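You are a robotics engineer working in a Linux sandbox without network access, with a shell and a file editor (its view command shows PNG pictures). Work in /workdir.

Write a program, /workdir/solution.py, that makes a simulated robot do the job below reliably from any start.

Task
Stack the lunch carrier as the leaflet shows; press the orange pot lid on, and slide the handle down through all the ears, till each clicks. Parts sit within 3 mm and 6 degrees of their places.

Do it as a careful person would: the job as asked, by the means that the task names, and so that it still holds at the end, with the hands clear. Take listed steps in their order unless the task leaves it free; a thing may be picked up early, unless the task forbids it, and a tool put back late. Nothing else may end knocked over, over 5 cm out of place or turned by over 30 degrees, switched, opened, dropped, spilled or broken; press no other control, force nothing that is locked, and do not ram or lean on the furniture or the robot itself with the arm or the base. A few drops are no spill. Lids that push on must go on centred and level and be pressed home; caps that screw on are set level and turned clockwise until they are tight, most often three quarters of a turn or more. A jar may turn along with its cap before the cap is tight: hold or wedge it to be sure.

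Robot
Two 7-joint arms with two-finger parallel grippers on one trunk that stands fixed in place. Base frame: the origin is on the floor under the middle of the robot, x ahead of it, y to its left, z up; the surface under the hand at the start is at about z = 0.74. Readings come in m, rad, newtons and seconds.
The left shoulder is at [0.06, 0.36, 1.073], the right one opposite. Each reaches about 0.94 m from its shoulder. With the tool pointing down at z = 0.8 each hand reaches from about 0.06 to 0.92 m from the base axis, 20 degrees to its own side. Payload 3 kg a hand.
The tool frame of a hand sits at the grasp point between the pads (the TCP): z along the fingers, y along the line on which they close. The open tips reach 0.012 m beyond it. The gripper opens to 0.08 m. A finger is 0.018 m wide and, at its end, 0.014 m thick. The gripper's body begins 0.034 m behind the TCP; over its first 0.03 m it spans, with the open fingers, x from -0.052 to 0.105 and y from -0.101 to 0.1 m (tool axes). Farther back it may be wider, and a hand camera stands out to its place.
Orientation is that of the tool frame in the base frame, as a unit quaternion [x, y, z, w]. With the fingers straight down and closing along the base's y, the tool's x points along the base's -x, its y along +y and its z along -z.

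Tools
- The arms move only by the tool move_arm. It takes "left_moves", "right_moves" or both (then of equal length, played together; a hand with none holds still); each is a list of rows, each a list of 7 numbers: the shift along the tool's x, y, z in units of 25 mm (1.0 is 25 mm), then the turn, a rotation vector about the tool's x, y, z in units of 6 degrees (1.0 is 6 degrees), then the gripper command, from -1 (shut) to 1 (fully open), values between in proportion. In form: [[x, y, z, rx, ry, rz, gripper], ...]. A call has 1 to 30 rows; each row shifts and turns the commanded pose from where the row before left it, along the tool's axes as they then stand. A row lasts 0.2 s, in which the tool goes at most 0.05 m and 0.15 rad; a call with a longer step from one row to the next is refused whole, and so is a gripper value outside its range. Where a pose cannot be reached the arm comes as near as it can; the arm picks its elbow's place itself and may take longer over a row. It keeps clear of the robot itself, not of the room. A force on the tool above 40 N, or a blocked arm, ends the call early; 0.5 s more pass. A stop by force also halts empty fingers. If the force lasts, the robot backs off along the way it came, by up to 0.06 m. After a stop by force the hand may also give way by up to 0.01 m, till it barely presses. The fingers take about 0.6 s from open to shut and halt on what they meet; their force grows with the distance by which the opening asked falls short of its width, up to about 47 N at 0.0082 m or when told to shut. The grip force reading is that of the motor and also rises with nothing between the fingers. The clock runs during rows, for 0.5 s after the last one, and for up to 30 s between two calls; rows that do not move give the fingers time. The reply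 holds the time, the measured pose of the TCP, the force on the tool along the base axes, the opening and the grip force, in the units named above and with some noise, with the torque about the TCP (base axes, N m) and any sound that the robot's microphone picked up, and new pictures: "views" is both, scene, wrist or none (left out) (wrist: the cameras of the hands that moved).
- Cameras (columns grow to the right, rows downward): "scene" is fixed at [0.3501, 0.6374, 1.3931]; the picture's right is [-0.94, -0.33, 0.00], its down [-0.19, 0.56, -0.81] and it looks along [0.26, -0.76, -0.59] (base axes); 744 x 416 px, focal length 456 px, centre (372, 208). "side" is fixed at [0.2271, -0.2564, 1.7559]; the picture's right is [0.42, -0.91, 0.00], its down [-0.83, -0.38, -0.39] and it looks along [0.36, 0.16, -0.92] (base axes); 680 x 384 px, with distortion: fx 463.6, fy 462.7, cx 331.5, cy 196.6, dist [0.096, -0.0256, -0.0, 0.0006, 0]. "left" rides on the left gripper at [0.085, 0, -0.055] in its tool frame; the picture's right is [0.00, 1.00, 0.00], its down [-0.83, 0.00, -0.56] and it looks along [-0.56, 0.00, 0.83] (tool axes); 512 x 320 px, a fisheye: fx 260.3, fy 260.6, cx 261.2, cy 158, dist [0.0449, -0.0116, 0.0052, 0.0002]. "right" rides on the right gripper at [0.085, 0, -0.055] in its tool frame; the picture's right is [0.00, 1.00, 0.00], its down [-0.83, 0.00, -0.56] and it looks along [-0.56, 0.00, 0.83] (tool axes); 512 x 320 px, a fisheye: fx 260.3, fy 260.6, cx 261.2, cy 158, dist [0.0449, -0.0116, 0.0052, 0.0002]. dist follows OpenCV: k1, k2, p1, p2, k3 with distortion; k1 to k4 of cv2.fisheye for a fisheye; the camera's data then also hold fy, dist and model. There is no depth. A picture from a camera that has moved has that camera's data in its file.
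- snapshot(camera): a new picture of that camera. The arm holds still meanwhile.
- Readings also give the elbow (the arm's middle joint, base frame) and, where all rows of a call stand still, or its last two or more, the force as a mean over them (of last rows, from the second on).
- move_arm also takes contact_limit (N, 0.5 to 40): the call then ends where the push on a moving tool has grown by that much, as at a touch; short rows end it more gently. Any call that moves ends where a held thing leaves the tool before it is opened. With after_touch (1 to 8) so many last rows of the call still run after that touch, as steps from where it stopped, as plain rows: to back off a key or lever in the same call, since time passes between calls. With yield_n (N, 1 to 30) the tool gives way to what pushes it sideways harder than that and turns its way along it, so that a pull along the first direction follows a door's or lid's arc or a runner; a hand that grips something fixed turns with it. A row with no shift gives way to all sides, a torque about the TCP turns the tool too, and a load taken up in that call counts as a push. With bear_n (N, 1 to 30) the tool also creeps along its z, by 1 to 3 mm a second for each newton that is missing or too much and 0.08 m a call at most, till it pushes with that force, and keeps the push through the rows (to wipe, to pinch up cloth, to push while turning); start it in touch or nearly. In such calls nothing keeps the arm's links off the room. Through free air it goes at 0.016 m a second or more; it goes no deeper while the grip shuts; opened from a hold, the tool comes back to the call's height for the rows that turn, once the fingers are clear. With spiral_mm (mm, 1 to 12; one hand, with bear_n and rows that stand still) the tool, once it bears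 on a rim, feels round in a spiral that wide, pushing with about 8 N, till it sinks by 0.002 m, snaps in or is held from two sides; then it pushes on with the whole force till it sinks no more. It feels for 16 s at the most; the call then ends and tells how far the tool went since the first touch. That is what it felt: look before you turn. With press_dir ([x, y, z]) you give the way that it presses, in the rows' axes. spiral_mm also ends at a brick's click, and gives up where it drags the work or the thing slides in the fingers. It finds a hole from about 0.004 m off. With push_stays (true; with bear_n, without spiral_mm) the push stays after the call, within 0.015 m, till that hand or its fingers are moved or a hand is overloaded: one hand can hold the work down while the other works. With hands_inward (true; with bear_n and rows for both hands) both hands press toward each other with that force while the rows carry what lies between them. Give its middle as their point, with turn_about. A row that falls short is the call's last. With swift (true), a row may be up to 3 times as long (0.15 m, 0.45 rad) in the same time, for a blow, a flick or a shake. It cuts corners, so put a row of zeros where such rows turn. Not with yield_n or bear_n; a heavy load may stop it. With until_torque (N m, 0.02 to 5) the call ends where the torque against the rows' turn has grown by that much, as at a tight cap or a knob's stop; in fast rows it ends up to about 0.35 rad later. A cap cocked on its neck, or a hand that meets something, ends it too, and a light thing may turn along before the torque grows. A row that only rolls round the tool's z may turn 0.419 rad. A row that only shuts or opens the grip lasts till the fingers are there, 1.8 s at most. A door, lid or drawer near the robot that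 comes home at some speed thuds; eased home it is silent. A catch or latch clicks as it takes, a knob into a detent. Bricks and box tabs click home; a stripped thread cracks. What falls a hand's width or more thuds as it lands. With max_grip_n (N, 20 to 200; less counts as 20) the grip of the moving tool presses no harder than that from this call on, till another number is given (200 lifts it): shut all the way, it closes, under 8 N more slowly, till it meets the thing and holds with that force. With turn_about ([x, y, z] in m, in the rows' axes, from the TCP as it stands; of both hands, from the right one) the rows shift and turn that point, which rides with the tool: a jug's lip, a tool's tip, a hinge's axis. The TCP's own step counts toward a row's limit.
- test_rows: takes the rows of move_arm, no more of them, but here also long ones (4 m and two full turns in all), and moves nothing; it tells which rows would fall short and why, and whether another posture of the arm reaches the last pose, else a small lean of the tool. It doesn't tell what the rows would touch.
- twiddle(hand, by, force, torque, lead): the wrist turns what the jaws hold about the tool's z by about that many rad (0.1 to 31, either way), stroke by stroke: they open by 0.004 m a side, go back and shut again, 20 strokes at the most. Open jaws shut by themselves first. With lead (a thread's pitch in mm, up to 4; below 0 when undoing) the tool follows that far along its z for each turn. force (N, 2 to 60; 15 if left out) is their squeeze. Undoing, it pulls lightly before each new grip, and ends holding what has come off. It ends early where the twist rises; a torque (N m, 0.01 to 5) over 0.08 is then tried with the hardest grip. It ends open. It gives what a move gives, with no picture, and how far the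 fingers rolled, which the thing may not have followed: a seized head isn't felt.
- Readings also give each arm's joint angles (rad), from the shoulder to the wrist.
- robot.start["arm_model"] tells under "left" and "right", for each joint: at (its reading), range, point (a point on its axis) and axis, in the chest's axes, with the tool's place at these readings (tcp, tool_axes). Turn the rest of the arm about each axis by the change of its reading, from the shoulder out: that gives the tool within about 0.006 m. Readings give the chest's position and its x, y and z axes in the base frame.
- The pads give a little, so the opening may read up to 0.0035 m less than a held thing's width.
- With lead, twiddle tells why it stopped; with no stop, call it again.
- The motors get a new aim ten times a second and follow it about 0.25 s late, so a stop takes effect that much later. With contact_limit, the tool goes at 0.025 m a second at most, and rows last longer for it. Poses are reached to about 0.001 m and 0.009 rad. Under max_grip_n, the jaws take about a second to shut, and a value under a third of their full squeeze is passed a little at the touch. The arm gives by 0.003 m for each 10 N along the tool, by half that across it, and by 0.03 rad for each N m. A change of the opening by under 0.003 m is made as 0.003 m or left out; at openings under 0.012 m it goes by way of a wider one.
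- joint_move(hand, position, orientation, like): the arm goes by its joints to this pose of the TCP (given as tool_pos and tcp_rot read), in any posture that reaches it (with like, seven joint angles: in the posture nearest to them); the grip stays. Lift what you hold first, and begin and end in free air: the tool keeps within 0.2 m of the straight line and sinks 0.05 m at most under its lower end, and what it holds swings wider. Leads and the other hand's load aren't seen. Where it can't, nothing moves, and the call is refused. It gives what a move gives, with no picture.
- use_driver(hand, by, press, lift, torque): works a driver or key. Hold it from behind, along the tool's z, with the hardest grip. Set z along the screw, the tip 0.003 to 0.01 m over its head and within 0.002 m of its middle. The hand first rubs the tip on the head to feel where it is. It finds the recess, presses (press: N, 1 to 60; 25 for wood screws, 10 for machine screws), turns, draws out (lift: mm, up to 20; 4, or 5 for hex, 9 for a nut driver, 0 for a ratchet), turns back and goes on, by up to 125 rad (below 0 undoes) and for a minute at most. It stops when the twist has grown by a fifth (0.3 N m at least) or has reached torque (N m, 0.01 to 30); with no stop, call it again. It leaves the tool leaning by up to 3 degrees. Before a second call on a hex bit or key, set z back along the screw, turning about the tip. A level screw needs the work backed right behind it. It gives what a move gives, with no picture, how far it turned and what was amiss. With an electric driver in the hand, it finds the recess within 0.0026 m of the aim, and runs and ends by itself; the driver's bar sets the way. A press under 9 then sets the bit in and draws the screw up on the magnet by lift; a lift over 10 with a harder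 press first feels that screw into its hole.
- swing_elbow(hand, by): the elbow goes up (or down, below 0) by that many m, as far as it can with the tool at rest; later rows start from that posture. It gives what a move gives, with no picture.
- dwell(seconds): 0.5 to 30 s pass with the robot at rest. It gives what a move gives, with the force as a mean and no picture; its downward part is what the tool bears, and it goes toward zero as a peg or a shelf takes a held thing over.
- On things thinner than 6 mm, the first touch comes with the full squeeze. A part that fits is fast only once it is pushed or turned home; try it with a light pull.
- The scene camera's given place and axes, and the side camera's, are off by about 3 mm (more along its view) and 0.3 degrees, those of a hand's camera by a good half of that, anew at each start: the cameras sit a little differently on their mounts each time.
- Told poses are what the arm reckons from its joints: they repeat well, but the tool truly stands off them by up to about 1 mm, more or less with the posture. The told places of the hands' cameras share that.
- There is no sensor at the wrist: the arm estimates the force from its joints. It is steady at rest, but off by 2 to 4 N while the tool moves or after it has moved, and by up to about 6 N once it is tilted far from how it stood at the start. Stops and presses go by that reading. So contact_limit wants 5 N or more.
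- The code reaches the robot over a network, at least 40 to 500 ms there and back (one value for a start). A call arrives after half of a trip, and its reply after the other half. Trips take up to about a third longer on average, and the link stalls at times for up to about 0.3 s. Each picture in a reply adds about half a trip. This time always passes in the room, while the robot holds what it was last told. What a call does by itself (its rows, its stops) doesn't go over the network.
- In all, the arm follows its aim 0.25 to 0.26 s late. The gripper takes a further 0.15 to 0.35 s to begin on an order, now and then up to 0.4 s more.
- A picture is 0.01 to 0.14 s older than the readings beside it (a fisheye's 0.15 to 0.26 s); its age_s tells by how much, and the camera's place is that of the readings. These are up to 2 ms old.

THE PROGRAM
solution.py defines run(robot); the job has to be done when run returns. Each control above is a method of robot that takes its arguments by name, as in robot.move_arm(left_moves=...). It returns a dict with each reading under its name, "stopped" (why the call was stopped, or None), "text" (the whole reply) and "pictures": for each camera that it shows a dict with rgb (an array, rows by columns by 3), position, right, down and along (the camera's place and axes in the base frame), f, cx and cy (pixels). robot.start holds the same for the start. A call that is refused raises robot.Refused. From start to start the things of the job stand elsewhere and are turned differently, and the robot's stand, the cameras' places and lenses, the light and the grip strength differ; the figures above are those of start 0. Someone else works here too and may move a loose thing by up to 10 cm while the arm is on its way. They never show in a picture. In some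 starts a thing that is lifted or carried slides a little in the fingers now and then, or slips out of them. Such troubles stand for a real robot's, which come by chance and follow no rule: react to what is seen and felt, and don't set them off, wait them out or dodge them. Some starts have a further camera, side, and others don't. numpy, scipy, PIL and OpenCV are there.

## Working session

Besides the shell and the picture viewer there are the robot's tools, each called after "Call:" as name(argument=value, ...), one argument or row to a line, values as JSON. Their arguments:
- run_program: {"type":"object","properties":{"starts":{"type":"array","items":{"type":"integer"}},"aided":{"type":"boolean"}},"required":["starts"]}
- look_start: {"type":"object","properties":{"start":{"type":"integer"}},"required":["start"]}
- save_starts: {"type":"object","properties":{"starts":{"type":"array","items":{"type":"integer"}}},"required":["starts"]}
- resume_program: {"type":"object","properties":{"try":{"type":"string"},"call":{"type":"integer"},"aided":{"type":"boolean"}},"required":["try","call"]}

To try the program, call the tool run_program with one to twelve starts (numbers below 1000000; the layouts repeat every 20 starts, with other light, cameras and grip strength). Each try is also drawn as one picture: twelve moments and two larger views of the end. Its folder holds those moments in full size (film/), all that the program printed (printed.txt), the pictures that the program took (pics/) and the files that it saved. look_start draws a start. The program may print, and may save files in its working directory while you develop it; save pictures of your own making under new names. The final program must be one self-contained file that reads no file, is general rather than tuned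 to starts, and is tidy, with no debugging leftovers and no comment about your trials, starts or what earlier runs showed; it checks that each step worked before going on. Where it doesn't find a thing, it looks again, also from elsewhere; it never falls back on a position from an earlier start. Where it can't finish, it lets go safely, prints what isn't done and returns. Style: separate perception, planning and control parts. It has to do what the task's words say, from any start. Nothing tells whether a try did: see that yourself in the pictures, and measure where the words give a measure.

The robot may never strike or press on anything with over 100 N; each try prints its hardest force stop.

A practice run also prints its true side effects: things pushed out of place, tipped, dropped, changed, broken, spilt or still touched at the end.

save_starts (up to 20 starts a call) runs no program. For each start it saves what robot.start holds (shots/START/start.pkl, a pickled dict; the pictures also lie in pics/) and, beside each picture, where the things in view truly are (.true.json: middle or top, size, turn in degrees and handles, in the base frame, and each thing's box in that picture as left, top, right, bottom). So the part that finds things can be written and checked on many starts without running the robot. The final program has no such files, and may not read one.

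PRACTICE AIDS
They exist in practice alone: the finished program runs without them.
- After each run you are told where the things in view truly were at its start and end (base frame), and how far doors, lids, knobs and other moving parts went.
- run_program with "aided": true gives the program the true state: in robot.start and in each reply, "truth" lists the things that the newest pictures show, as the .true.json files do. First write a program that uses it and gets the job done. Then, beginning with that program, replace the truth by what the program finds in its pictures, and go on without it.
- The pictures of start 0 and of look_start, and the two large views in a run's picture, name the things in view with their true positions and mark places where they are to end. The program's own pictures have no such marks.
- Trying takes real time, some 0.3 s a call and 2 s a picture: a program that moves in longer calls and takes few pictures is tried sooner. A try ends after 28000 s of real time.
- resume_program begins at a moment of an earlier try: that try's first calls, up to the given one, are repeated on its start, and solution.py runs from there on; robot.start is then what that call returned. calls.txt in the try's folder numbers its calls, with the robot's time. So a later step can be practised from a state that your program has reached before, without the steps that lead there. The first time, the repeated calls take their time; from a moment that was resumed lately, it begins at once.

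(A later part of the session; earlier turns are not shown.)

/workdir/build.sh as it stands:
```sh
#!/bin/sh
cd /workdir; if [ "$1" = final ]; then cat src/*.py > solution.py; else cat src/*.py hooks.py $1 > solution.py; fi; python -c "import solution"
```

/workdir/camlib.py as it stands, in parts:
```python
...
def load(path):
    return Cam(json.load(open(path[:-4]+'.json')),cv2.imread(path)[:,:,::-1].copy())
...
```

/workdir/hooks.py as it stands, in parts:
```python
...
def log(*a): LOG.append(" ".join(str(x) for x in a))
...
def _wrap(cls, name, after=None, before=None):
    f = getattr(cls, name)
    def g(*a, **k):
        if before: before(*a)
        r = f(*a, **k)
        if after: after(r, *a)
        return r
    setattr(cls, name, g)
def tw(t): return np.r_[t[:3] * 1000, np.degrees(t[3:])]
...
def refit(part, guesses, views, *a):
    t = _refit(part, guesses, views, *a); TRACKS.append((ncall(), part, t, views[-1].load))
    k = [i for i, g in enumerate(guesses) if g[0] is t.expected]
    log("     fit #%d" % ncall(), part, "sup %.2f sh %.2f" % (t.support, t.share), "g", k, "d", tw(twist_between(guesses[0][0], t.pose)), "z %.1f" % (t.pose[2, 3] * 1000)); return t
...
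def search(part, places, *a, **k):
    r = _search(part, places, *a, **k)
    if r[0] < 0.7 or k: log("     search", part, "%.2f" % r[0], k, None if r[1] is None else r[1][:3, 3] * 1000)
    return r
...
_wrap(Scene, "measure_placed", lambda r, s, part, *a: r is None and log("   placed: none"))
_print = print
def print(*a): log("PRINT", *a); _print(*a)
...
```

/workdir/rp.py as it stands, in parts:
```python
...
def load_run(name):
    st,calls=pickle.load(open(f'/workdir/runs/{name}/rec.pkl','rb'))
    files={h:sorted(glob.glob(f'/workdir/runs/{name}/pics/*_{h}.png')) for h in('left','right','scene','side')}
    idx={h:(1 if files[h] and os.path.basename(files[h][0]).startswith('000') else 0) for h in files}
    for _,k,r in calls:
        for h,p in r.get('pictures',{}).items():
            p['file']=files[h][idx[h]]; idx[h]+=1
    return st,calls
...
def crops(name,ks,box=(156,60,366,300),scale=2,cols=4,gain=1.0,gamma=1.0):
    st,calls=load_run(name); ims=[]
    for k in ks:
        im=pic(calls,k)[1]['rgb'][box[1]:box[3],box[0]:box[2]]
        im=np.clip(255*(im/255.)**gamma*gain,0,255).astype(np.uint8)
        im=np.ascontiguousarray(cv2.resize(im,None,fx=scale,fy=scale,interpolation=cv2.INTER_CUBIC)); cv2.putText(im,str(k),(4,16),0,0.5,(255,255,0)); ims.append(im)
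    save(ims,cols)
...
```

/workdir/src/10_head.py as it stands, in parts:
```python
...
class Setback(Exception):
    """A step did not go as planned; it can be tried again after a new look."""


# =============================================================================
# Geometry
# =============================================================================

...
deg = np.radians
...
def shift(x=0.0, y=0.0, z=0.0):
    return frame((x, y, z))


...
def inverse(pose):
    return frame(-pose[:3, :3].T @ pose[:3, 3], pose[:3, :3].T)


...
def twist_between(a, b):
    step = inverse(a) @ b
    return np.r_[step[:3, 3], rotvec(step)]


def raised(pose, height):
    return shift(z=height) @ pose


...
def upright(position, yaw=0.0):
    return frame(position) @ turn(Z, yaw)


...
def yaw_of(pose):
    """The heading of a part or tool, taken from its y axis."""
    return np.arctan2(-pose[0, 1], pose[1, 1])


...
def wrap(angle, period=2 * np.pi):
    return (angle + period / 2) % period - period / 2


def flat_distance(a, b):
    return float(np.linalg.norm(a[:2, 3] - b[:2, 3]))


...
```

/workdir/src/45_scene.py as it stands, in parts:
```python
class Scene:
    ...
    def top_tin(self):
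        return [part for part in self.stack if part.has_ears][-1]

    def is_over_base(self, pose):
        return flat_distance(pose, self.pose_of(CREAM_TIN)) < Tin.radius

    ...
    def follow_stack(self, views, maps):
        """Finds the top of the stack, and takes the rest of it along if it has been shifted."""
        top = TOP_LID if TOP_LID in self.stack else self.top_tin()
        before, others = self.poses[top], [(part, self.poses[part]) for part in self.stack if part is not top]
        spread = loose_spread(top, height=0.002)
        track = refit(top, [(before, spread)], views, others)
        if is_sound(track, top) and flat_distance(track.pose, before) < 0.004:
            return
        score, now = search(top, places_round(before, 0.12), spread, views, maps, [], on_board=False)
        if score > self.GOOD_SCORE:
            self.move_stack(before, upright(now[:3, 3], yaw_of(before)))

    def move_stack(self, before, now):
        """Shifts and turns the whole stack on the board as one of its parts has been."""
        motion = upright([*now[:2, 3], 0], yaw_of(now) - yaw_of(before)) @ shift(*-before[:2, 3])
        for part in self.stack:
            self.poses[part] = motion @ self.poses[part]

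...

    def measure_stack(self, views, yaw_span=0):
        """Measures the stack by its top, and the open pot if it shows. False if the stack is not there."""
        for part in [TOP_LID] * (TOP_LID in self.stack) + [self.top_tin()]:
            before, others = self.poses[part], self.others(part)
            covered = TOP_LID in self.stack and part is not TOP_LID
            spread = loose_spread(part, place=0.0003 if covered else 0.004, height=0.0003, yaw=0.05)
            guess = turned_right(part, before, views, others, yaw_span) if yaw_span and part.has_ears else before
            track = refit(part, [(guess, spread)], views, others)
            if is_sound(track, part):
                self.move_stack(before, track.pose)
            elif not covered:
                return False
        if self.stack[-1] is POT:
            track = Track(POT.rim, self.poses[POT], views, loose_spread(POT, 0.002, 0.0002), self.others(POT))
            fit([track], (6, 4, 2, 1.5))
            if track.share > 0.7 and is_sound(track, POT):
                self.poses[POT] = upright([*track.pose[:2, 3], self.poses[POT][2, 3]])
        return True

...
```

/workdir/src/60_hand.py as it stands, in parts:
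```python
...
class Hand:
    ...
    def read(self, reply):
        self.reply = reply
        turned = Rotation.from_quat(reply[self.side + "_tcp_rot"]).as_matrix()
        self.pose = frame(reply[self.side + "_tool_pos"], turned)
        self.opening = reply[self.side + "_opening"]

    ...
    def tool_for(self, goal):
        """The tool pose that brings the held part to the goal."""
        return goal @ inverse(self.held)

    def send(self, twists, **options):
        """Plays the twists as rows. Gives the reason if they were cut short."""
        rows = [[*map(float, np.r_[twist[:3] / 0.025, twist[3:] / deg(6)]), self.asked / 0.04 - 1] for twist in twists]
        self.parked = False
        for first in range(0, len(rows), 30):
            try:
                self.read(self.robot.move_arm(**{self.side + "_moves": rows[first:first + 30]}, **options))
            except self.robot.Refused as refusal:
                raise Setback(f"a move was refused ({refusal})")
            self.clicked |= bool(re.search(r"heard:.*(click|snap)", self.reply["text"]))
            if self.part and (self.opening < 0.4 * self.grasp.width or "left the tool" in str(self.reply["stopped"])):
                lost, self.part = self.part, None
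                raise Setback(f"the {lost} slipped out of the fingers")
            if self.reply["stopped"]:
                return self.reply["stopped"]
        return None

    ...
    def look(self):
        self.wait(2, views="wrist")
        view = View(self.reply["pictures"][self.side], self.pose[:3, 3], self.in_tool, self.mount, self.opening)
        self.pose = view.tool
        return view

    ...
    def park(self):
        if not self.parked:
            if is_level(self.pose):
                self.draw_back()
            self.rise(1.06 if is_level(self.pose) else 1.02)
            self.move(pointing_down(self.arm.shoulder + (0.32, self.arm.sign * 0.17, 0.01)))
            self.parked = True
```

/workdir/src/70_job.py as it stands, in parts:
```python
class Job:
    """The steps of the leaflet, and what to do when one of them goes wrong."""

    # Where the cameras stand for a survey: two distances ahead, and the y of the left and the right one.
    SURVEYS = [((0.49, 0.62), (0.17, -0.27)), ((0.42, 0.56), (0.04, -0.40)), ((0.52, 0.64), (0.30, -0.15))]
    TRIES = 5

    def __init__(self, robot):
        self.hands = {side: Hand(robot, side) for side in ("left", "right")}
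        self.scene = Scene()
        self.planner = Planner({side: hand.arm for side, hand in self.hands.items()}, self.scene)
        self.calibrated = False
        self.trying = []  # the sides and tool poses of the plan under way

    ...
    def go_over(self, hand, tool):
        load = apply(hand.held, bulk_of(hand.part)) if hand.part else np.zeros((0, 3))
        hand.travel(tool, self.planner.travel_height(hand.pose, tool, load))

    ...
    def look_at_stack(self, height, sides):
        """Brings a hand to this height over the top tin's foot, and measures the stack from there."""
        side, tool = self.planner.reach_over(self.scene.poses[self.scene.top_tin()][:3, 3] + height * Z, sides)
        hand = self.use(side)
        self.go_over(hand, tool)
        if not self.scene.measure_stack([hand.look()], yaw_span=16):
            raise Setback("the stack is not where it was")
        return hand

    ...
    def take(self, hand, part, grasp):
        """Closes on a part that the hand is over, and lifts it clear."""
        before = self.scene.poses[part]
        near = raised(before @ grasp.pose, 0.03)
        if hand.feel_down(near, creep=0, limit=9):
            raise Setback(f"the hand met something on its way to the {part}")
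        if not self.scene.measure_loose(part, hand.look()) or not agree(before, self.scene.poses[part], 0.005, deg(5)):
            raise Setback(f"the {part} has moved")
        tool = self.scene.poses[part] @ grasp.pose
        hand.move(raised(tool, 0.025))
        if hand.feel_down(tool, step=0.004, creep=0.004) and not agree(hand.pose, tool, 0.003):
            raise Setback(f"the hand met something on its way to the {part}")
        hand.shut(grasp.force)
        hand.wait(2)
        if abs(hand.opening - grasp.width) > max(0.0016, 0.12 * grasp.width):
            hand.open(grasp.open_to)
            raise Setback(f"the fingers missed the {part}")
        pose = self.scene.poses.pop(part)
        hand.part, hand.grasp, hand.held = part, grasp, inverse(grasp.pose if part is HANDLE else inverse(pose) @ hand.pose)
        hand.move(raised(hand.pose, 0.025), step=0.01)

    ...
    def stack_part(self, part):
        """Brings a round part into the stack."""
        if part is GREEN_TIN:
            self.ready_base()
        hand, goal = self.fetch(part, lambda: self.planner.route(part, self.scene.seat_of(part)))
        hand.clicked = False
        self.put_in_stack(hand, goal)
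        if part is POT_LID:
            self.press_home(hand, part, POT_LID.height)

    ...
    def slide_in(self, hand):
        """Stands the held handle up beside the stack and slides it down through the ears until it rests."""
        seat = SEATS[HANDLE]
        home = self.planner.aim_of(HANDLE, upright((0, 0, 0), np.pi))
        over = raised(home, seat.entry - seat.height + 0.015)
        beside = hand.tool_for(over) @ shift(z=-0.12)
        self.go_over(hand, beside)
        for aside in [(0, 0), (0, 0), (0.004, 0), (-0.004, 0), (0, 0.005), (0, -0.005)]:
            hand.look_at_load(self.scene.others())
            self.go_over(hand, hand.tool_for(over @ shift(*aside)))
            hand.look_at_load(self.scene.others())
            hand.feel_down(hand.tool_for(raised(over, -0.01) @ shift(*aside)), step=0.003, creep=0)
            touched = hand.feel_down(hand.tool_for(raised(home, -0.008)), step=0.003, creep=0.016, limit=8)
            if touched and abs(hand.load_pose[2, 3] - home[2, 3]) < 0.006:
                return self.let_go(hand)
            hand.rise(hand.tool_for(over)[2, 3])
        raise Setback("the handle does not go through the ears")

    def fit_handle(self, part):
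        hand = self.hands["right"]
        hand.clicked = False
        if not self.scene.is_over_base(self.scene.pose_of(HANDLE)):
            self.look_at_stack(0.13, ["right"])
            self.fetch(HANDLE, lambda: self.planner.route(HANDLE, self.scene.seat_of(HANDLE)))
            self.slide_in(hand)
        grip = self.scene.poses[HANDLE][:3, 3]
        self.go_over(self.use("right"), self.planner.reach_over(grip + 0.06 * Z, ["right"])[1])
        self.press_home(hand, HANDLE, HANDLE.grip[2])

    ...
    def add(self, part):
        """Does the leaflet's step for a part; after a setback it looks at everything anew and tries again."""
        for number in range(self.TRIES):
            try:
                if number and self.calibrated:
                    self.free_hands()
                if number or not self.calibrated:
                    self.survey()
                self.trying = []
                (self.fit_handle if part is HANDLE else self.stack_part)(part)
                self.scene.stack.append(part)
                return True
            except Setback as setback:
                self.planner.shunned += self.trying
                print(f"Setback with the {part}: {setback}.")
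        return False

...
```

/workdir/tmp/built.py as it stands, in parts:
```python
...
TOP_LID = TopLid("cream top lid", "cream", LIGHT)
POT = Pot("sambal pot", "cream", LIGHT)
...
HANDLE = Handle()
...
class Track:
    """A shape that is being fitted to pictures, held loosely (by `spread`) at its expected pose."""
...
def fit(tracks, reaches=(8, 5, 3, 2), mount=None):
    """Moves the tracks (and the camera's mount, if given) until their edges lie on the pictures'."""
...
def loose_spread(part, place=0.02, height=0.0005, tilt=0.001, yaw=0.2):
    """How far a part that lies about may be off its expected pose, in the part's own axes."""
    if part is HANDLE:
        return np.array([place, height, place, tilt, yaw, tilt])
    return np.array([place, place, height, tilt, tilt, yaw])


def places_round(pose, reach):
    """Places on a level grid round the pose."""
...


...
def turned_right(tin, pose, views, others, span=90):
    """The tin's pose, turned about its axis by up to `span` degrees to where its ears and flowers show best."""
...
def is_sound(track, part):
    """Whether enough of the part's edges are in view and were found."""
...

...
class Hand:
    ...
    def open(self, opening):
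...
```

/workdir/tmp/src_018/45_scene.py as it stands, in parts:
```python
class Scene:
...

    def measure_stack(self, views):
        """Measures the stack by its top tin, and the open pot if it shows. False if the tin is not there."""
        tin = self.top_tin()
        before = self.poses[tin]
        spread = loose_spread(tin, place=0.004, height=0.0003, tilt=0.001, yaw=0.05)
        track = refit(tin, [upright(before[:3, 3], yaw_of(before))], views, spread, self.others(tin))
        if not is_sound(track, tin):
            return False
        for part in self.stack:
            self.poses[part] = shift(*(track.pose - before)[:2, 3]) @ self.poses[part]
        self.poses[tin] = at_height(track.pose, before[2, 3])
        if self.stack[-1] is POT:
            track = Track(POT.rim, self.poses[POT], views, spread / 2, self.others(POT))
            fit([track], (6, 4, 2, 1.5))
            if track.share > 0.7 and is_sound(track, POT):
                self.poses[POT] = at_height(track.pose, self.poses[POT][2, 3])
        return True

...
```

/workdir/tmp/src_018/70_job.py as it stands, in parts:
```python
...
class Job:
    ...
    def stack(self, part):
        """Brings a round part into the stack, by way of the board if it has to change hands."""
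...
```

View /workdir/runs/019_start0/film.png

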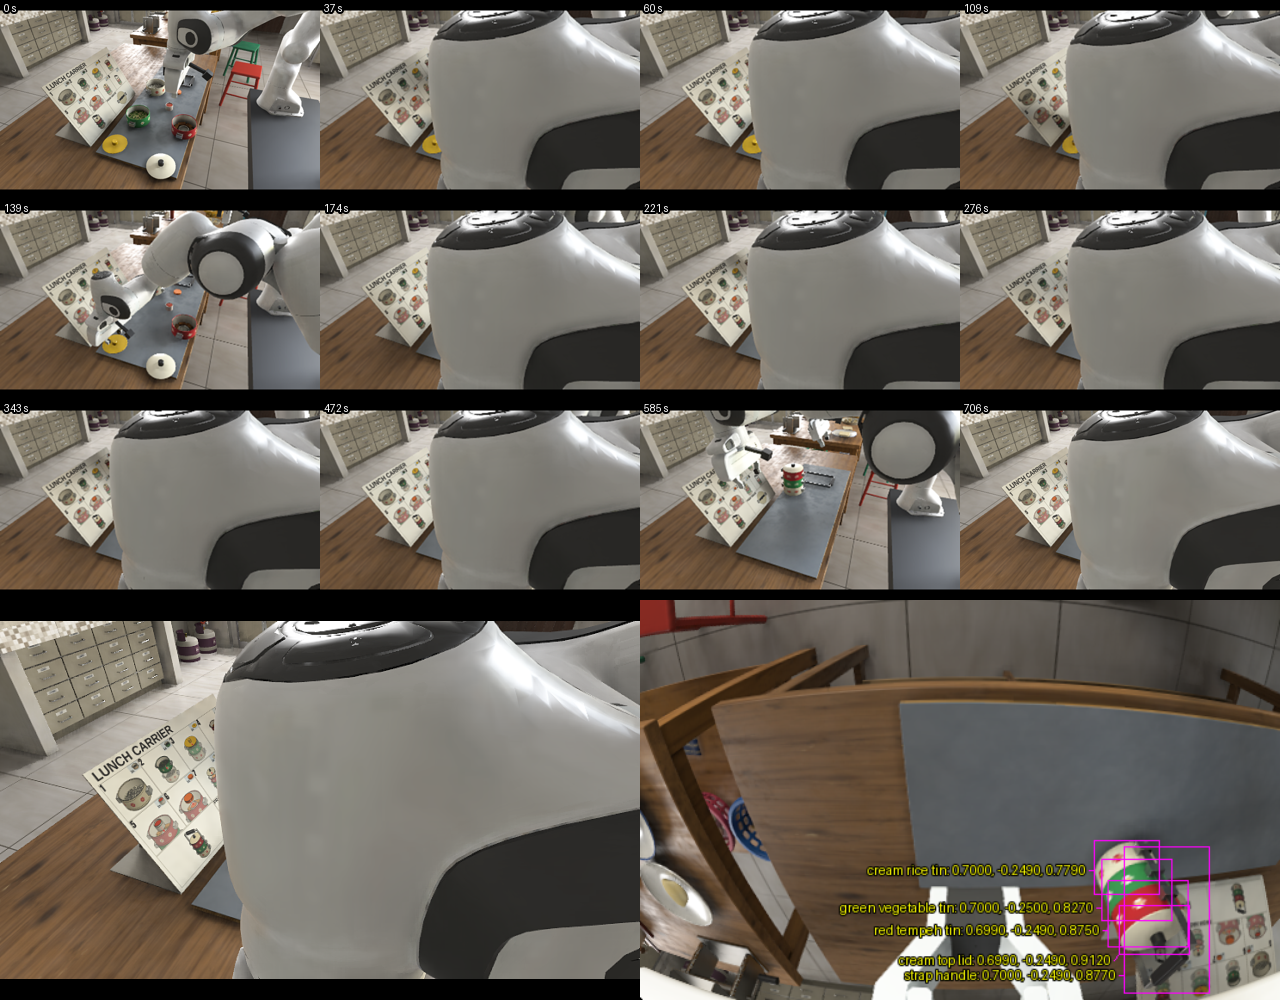

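```bash
cd /workdir && sed -n '/#306 survey/,/#340/p' runs/019_start0/log.txt | cut -c1-170; echo; sed -n '/add handle/,$p' runs/019_start5/log.txt | cut -c1-170; python - <<'E'
import pickle,numpy as np
for s in range(0,20):
    st=pickle.load(open(f'/workdir/shots/{s}/start.pkl','rb')); print(s,{k:np.round(v['position'],2).tolist() for k,v in st['pictures'].items() if k in('scene','side')},end='; ')
E
```

```text
#306 survey
     fit #316 cream top lid sup 0.98 sh 1.00 g [0] d [-0.5 -0.6  1.   0.  -0.  -0. ] z 896.6
   found level 751.2 missing []
#316 look_at_stack
     fit #319 cream top lid sup 0.97 sh 1.00 g [0] d [-0.   0.2  0.2  0.  -0.   0. ] z 895.7
     fit #319 red tin sup 0.19 sh 0.96 g [0] d [-0.  -0.   0.   0.  -0.   0.5] z 847.6
   route handle 3.0 right halt lean 0 [ 502.5 -469.3  758.7]
     fit #322 handle sup 0.07 sh 1.00 g [0] d [-1.5 -0.   1.6 -0.  -3.4 -0. ] z 758.6
PRINT Setback with the handle: the handle is not where it was.
#322 free_hands
#324 survey
     fit #334 cream top lid sup 0.97 sh 1.00 g [0] d [-0.5 -0.6  1.   0.  -0.   0. ] z 896.5
   found level 751.2 missing []
#334 look_at_stack
     fit #337 cream top lid sup 0.97 sh 1.00 g [0] d [-0.1  0.   0.1 -0.  -0.   0. ] z 895.6
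     fit #337 red tin sup 0.17 sh 0.96 g [0] d [-0.  -0.1  0.   0.  -0.   0.3] z 847.6
   route handle 0.0 right last lean 0 [ 697.8 -249.1  969.6]
     fit #340 handle sup 0.69 sh 1.00 g [0] d [-3.4 -1.4 -0.2 -0.4 -1.1  0.4] z 757.3

#227 add handle
#227 look_at_stack
     fit #229 cream top lid sup 0.95 sh 1.00 g [0] d [-0.1  0.1  0.2  0.  -0.  -0. ] z 895.9
     fit #229 red tin sup 0.27 sh 0.96 g [0] d [-0.   0.   0.  -0.  -0.  -0.2] z 847.8
   route handle 0.0 right last lean 0 [758.6 -60.1 969.8]
     fit #232 handle sup 0.79 sh 1.00 g [0] d [-2.8 -1.2  0.4 -0.4 -0.8  0.4] z 758.0
#232 take right handle
   feel #233 False [-0.1 -0.5 -0.1  0.   0.1  0.3] F [0.5, 0.3, 0.3] z 795.1
     fit #234 handle sup 0.74 sh 0.94 g [0] d [-0.5 -1.  -0.3 -0.1 -0.3  0.3] z 758.2
   feel #236 False [-0.6 -0.3 -0.8 -0.2 -0.   0. ] F [1.3, 0.2, 0.2] z 766.0
   shut 0.0022 40.5
#239 slide_in right
     fit #243 handle sup 0.79 sh 0.56 g [0] d [-0.   0.7  1.7 -0.5 -0.  -0. ] z 1096.9
     fit #247 handle sup 0.78 sh 0.56 g [0] d [ 0.  -0.  -0.1  0.1 -0.  -0. ] z 1097.0
   feel #248 False [ 0.1 -0.5  0.4  0.1 -0.   0.1] F [4.6, -1.6, -2.0] z 1060.8
   #250 stopped in row 18 (right hand): the force on the tool changed by as mu
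   feel #250 True [ 7.4  0.1  0.3  0.2 -0.  -0.3] F [4.6, -2.8, 0.5] z 943.6
PRINT Setback with the handle: the right arm did not get where it was sent (None).
#254 free_hands
#255 survey
     fit #265 cream top lid sup 0.89 sh 1.00 g [0] d [-0.1 -1.5  0.9 -0.   0.  -0. ] z 896.6
     search handle 0.28 {} [808.3   2.2 760.9]
     fit #265 handle sup 0.75 sh 0.80 g [0] d [ 0.6 -0.3 -0.6 -0.8 -0.1  0.5] z 969.1
   found level 751.7 missing []
#267 press_home right handle
   shut 0.0 31.4
   feel #269 False [-0.  -0.3 -0.4  0.2  0.   0.1] F [0.4, -0.1, 0.1] z 996.7
   #270 stopped in row 8 (right hand): the force on the tool changed by as muc
   feel #270 True [ -0.3  -0.2 -12.5  -0.3   0.2   0.1] F [1.7, -0.6, 2.2] z 990.8
   #277 None heard: snap
#279 free_hands
PRINT The carrier is stacked; pot lid and handle clicked.
0 {'scene': [0.35, 0.64, 1.39], 'side': [0.23, -0.26, 1.76]}; 1 {'scene': [0.04, 0.61, 1.38], 'side': [0.34, -0.14, 1.81]}; 2 {'scene': [1.02, 0.56, 1.81], 'side': [0.34, -0.14, 1.81]}; 3 {'scene': [0.36, 0.61, 1.49], 'side': [0.33, -0.18, 1.8]}; 4 {'scene': [1.09, -0.33, 1.58], 'side': [0.48, -0.08, 1.8]}; 5 {'scene': [0.04, 0.94, 1.54], 'side': [0.84, -0.12, 1.81]}; 6 {'scene': [0.17, 0.91, 1.6], 'side': [0.84, 0.11, 1.79]}; 7 {'scene': [0.18, 0.75, 1.37], 'side': [0.24, -0.12, 1.8]}; 8 {'scene': [0.85, -0.43, 1.67], 'side': [0.12, 0.22, 2.12]}; 9 {'scene': [0.42, 0.62, 1.43], 'side': [0.55, -0.21, 1.84]}; 10 {'scene': [0.07, 0.69, 1.43], 'side': [0.51, -0.28, 1.79]}; 11 {'scene': [1.12, -0.12, 1.61], 'side': [-0.09, -0.92, 2.21]}; 12 {'scene': [0.95, -0.23, 1.64], 'side': [0.3, 0.07, 1.79]}; 13 {'scene': [0.42, 0.61, 1.59], 'side': [0.55, -0.27, 1.83]}; 14 {'scene': [0.2, -1.47, 1.79], 'side': [0.44, -0.13, 1.82]}; 15 {'scene': [1.08, -0.31, 1.63], 'side':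 [0.4, -0.08, 1.82]}; 16 {'scene': [1.11, -0.19, 1.63], 'side': [0.15, -0.1, 1.79]}; 17 {'scene': [0.1, 0.86, 1.62], 'side': [0.89, -0.3, 1.8]}; 18 {'scene': [0.21, 0.53, 1.51], 'side': [0.75, 0.07, 1.78]}; 19 {'scene': [0.13, 1.18, 2.01], 'side': [0.9, -0.01, 1.75]}; 
```

```bash
cd /workdir && cat show.py; python - <<'E'
from rp import *
crops('019_start0',[314,322,332,340],box=(0,0,512,320),scale=1,cols=2)
st,calls=load_run('019_start0')
for k in (290,303,314,322,332): print(k,[ (t['centre'],t['yaw'],t['tilt']) for t in calls[k-1][2]['truth'] if 'handle' in t['name']])
E
```

```text
import sys,pickle,numpy as np
np.set_printoptions(precision=4,suppress=True,linewidth=200)
name,a,b=sys.argv[1],int(sys.argv[2]),int(sys.argv[3]); want=sys.argv[4:] 
st,calls=pickle.load(open(f'/workdir/runs/{name}/rec.pkl','rb'))
for k in range(a,min(b,len(calls))+1):
    n,kw,r=calls[k-1]; h='left' if 'left_moves' in kw or kw.get('hand')=='left' else 'right'
    rows=kw.get(h+'_moves',[]); t=r['text']
    notes=[l[:150] for l in t.splitlines() if 'heard' in l or 'reach' in l or 'stopped' in l]
    tr=[(x['name'][:6],x['centre'],x.get('yaw'),x.get('tilt')) for x in r.get('truth',[]) if any(x['name'].startswith(w) for w in want)] if r.get('pictures') else ''
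    print(k,h[0],len(rows),{a:b for a,b in kw.items() if not a.endswith('moves')} or '',np.array(r.get(h+'_tool_pos')),r.get(h+'_ft_force'),r.get(h+'_opening'),*notes,tr)
290 [([0.597, -0.415, 0.76], -90.0, 90)]
303 [([0.597, -0.416, 0.76], -91.0, 90)]
314 [([0.597, -0.417, 0.76], -91.0, 90)]
322 [([0.657, -0.482, 0.76], -87.0, 90)]
332 [([0.657, -0.482, 0.76], -87.0, 90)]
```

```bash
cd /workdir && python show.py 019_start5 240 256; python - <<'E'
import pickle,numpy as np
st,calls=pickle.load(open('/workdir/runs/019_start5/rec.pkl','rb'))
print(st['arm_model']['right']['range'])
for k in range(240,257): print(k,calls[k-1][2].get('right_joint angles'),calls[k-1][2]['right_elbow'])
print(calls[253][2]['text'][:900])
E
sed -n '/add red/,/add samb/p' runs/019_start3/log.txt | cut -c1-150 | head -20
```

```text
240 r 14  [ 0.6484 -0.3424  1.1166] [0.6, -0.6, -1.9] 0.0022 
241 r 19  [ 0.6871 -0.1829  1.1183] [3.2, -2.6, -2.1] 0.0022 
242 r 2  [ 0.6861 -0.1814  1.0713] [4.2, -1.4, -0.7] 0.0022 
243 r 2 {'views': 'wrist'} [ 0.6864 -0.1816  1.0712] [4.3, -1.7, -0.9] 0.0022 []
244 r 2  [ 0.6864 -0.1818  1.1158] [4.4, -1.6, -1.6] 0.0022 
245 r 5  [ 0.6959 -0.062   1.1149] [3.2, -2.1, -1.6] 0.0022 
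246 r 2  [ 0.6961 -0.061   1.0716] [3.8, -2.3, -2.4] 0.0022 
247 r 2 {'views': 'wrist'} [ 0.6962 -0.0612  1.0715] [3.8, -2.6, -2.9] 0.0022 []
248 r 4 {'contact_limit': 7} [ 0.6956 -0.0613  1.0608] [4.6, -1.6, -2.0] 0.0022 
249 r 30 {'contact_limit': 8} [ 0.6963 -0.0618  0.9734] [3.9, -2.0, -1.4] 0.0022 
250 r 18 {'contact_limit': 8} [ 0.6962 -0.0614  0.9436] [4.6, -2.8, 0.5] 0.0022 stopped in row 18 (right hand): the force on the tool changed by as much as was asked; the commanded pose now lies on the row's line, as far along as  
251 r 1  [ 0.6966 -0.0626  0.9432] [4.3, -2.9, -0.6] 0.0263 
252 r 4  [ 0.6909 -0.1214  0.944 ] [4.2, -1.3, -1.3] 0.0263 
253 r 3  [ 0.6919 -0.1226  1.0495] [4.2, -2.1, -1.4] 0.0263 
254 r 19  [ 0.7216 -0.0941  1.05  ] [3.1, -0.7, -1.0] 0.0263 right hand out of reach, approached as far as the arm can: row 9 (row 9: the arm is stretched; short by 0.003 m and 0.07 rad) 
255 r 14  [ 0.381  -0.5299  1.0835] [1.3, 1.0, 1.2] 0.0263 
256 l 1  [0.3801 0.5299 1.0843] [0.8, 0.7, -1.2] 0.0799 
[[-2.86234, 2.86234], [-1.72788, 1.72788], [-2.86234, 2.86234], [0.10472, 3.03687], [-2.86234, 2.86234], [-0.57596, 3.12414], [-3.64774, 2.07694]]
240 [-0.419, 0.105, 0.471, 1.833, -0.059, 1.216, 0.059] [0.1721, -0.369, 1.3798]
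241 [-0.581, 0.424, 0.623, 1.876, 1.436, 1.365, 0.92] [0.246, -0.425, 1.3331]
242 [-0.555, 0.494, 0.602, 1.885, 1.407, 1.335, 0.846] [0.263, -0.431, 1.3189]
243 [-0.555, 0.494, 0.602, 1.885, 1.407, 1.333, 0.846] [0.263, -0.431, 1.3189]
244 [-0.571, 0.417, 0.614, 1.878, 1.426, 1.358, 0.92] [0.2451, -0.4219, 1.3348]
245 [-0.415, 0.506, 0.714, 1.798, 1.491, 1.127, 0.915] [0.2721, -0.3939, 1.3189]
246 [-0.394, 0.579, 0.693, 1.801, 1.482, 1.119, 0.843] [0.2891, -0.3981, 1.303]
247 [-0.394, 0.578, 0.693, 1.801, 1.482, 1.117, 0.843] [0.2891, -0.3981, 1.303]
248 [-0.391, 0.595, 0.689, 1.803, 1.48, 1.115, 0.826] [0.2929, -0.3992, 1.2991]
249 [-0.349, 0.761, 0.639, 1.772, 1.456, 1.103, 0.698] [0.327, -0.405, 1.2559]
250 [-0.333, 0.822, 0.621, 1.749, 1.443, 1.1, 0.654] [0.3379, -0.4051, 1.2389]
251 [-0.333, 0.822, 0.62, 1.747, 1.442, 1.101, 0.656] [0.3379, -0.4051, 1.2389]
252 [-0.422, 0.777, 0.588, 1.806, 1.396, 1.19, 0.658] [0.3249, -0.4289, 1.2501]
253 [-0.473, 0.565, 0.642, 1.854, 1.44, 1.22, 0.81] [0.283, -0.419, 1.304]
254 [0.035, 1.14, 0.468, 0.489, 0.368, 1.951, 1.197] [0.376, -0.3119, 1.1381]
255 [-0.553, -0.59, 0.061, 2.606, 0.037, 1.124, -0.518] [-0.0291, -0.2991, 1.3812]
256 [-0.553, -0.592, 0.061, 2.606, 0.037, 1.124, -0.518] [-0.0291, -0.2991, 1.3812]
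time: 580.8
left_tool_pos: [0.3813, 0.5288, 1.0839]
left_tcp_rot: [0.002, 1.0, 0.001, -0.003]
left_ft_force: [-0.5, 0.9, -0.1]
left_ft_torque: [-0.1, -0.19, -0.32]
left_opening: 0.0359
left_grasp_force: 0.1
left_joint angles: [-0.161, -0.614, -0.291, 2.599, -0.187, 1.147, -0.326]
left_elbow: [-0.06, 0.3651, 1.3771]
right_tool_pos: [0.7216, -0.0941, 1.05]
right_tcp_rot: [0.351, 0.837, 0.165, -0.386]
right_ft_force: [3.1, -0.7, -1.0]
right_ft_torque: [0.27, 0.29, -0.01]
right_opening: 0.0263
right_grasp_force: 0.1
right_joint angles: [0.035, 1.14, 0.468, 0.489, 0.368, 1.951, 1.197]
right_elbow: [0.376, -0.3119, 1.1381]
right hand out of reach, approached as far as the arm can: row 9 (row 9: the arm is stretched; short by 0.003 m and 0.07 rad)
right joints allow a turn about the tool's z of: [0.873, -4.887]
chest position: [-0.0001, -0.0002, 1.073]
chest axes: [[1.0, 0.0001, -0.0001], [-0.0
#69 add red tin
   route red tin 0.3 right last lean 0 [ 619.6 -167.4  848. ]
     fit #74 red tin sup 0.79 sh 0.92 g [0] d [ 0.1  0.8 -0.2  0.2  0.2 -1. ] z 751.8
     fit #74 red tin sup 0.81 sh 0.92 g [0] d [-0.1  0.1 -0.   0.1  0.1  0. ] z 751.7
#74 take right red tin
   feel #75 False [-0.2  0.5  0.5 -0.1 -0.1 -0.2] F [-0.4, -1.2, 1.0] z 827.1
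     fit #76 red tin sup 0.05 sh 0.87 g [0] d [-1.2 -1.2 -1.  -0.   0.   0.6] z 751.0
PRINT Setback with the red tin: the red tin has moved.
#76 free_hands
#78 survey
     fit #88 green tin sup 0.82 sh 1.00 g [0] d [ 0.6  0.5  0.5 -0.   0.   1.2] z 800.5
   found level 752.0 missing []
   route red tin 0.5 right last lean 0 [ 619.6 -167.4  848. ]
     fit #92 red tin sup 0.81 sh 0.93 g [0] d [-1.2  0.8  0.   0.3  0.  -0.2] z 752.0
     fit #92 red tin sup 0.82 sh 0.94 g [0] d [-0.   0.1 -0.   0.1  0.  -0.1] z 751.9
#92 take right red tin
   feel #93 False [ 0.5  0.5  0.  -0.1  0.3  0.1] F [-1.0, 1.0, 0.9] z 827.6
     fit #94 red tin sup 0.77 sh 0.87 g [0] d [ 0.1 -0.3 -0.4  0.4 -0.1  0.1] z 751.5
     fit #94 red tin sup 0.79 sh 0.87 g [0] d [-0.   0.1  0.1  0.2  0.   0.1] z 751.6
   feel #96 False [ 0.1 -0.1  0.3 -0.1 -0.1 -0.1] F [0.0, -0.7, 0.4] z 797.0
```

```bash
cd /workdir && cat > ed.py <<'E'
def sub(path, old, new):
    path='/workdir/src/'+path if not path.startswith('/') else path
    s=open(path).read(); assert s.count(old)==1,(path,old,s.count(old)); open(path,'w').write(s.replace(old,new))
E
python - <<'E'
from ed import sub
sub('10_head.py','''after a new look."""
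''','''after a new look."""


class Slip(Setback):
    """A part has slipped out of the fingers, through no fault of the plan."""
''')
sub('60_hand.py','raise Setback(f"the {lost} slipped','raise Slip(f"the {lost} slipped')
sub('70_job.py','                self.planner.shunned += self.trying\n','                self.planner.shunned += [] if isinstance(setback, Slip) else self.trying\n')
sub('70_job.py','TRIES = 5','TRIES = 10')
sub('70_job.py','''        hand.clicked = False
        self.put_in_stack''','''        self.put_in_stack''')
sub('70_job.py','''        hand = self.hands["right"]
        hand.clicked = False
''','''        hand = self.hands["right"]
''')
sub('70_job.py','''        pose = self.scene.poses.pop(part)
        hand.part, hand.grasp, hand.held = part, grasp, inverse(grasp.pose if part is HANDLE else inverse(pose) @ hand.pose)
''','''        seen = inverse(hand.pose) @ self.scene.poses.pop(part)
        hand.part, hand.grasp, hand.clicked = part, grasp, False
        hand.held = inverse(grasp.pose) if part is HANDLE else seen  # the pads set the flat strap straight
''')
sub('70_job.py','''            self.slide_in(hand)
''','''            self.slide_in(hand)
            hand.park()
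''')
sub('70_job.py','''        beside = hand.tool_for(over) @ shift(z=-0.12)
        self.go_over(hand, beside)
''','''        self.go_over(hand, raised(hand.tool_for(over), 0.05) @ shift(z=-0.12))
''')
sub('70_job.py','[hand.look()], yaw_span=16)','[hand.look()])')
sub('45_scene.py','''        """Finds the top of the stack, and takes the rest of it along if it has been shifted."""
        top = TOP_LID if TOP_LID in self.stack else self.top_tin()
        before, others = self.poses[top], [(part, self.poses[part]) for part in self.stack if part is not top]
        spread = loose_spread(top, height=0.002)
        track = refit(top, [(before, spread)], views, others)
        if is_sound(track, top) and flat_distance(track.pose, before) < 0.004:
            return
        score, now = search(top, places_round(before, 0.12), spread, views, maps, [], on_board=False)
        if score > self.GOOD_SCORE:
            self.move_stack(before, upright(now[:3, 3], yaw_of(before)))
''','''        """Finds the top of the stack, and takes the rest of it along if it has been shifted or turned."""
        top, tin = self.top(), self.top_tin()
        before, spread = self.poses[top], loose_spread(top, height=0.002)
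        track = refit(top, [(before, spread)], views, self.stacked(top))
        if not is_sound(track, top) or flat_distance(track.pose, before) > 0.004:
            score, now = search(top, places_round(before, 0.12), spread, views, maps, [], on_board=False)
            if score < self.GOOD_SCORE:
                return
            self.move_stack(before, upright(now[:3, 3], yaw_of(before)))
        before = self.poses[tin]
        track = Track(tin.marks, turned_right(tin, before, views, self.stacked(tin), span=30), views,
                      loose_spread(tin, place=0.001, height=0.001), self.stacked(tin))
        fit([track], (3, 2, 1.5))
        if track.support > 0.5 * tin.clearness and abs(wrap(yaw_of(track.pose) - yaw_of(before))) > deg(2):
            self.move_stack(before, upright(before[:3, 3], yaw_of(track.pose)))
''')
sub('45_scene.py','''    def measure_stack(self, views, yaw_span=0):''','''    def measure_stack(self, views):''')
s=open('src/45_scene.py').read(); a=s.index('        for part in [TOP_LID] * ('); b=s.index('        if self.stack[-1] is POT:')
s=s[:a]+'''        top = self.top()
        spread = loose_spread(top, place=0.004, height=0.0003, yaw=0.05)
        track = refit(top, [(self.poses[top], spread)], views, self.others(top))
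        if not is_sound(track, top):
            return False
        self.move_stack(self.poses[top], track.pose)
'''+s[b:]
open('src/45_scene.py','w').write(s)
sub('45_scene.py','''    def is_over_base(''','''    def top(self):
        """The part by which the stack is seen from above."""
        return TOP_LID if TOP_LID in self.stack else self.top_tin()

    def stacked(self, *parts):
        return [(part, pose) for part, pose in self.others(*parts) if part in self.stack]

    def is_over_base(''')
s=open('hooks.py').read()
s=s.replace('_print = print','''_wrap(Scene, "move_stack", before=lambda s, a, b: (flat_distance(a, b) > 0.0015 or abs(wrap(yaw_of(a) - yaw_of(b))) > 0.025) and log("   stack moved", tw(twist_between(a, b))))
_print = print''')
open('hooks.py','w').write(s)
E
./build.sh
```

```text
(no output)
```

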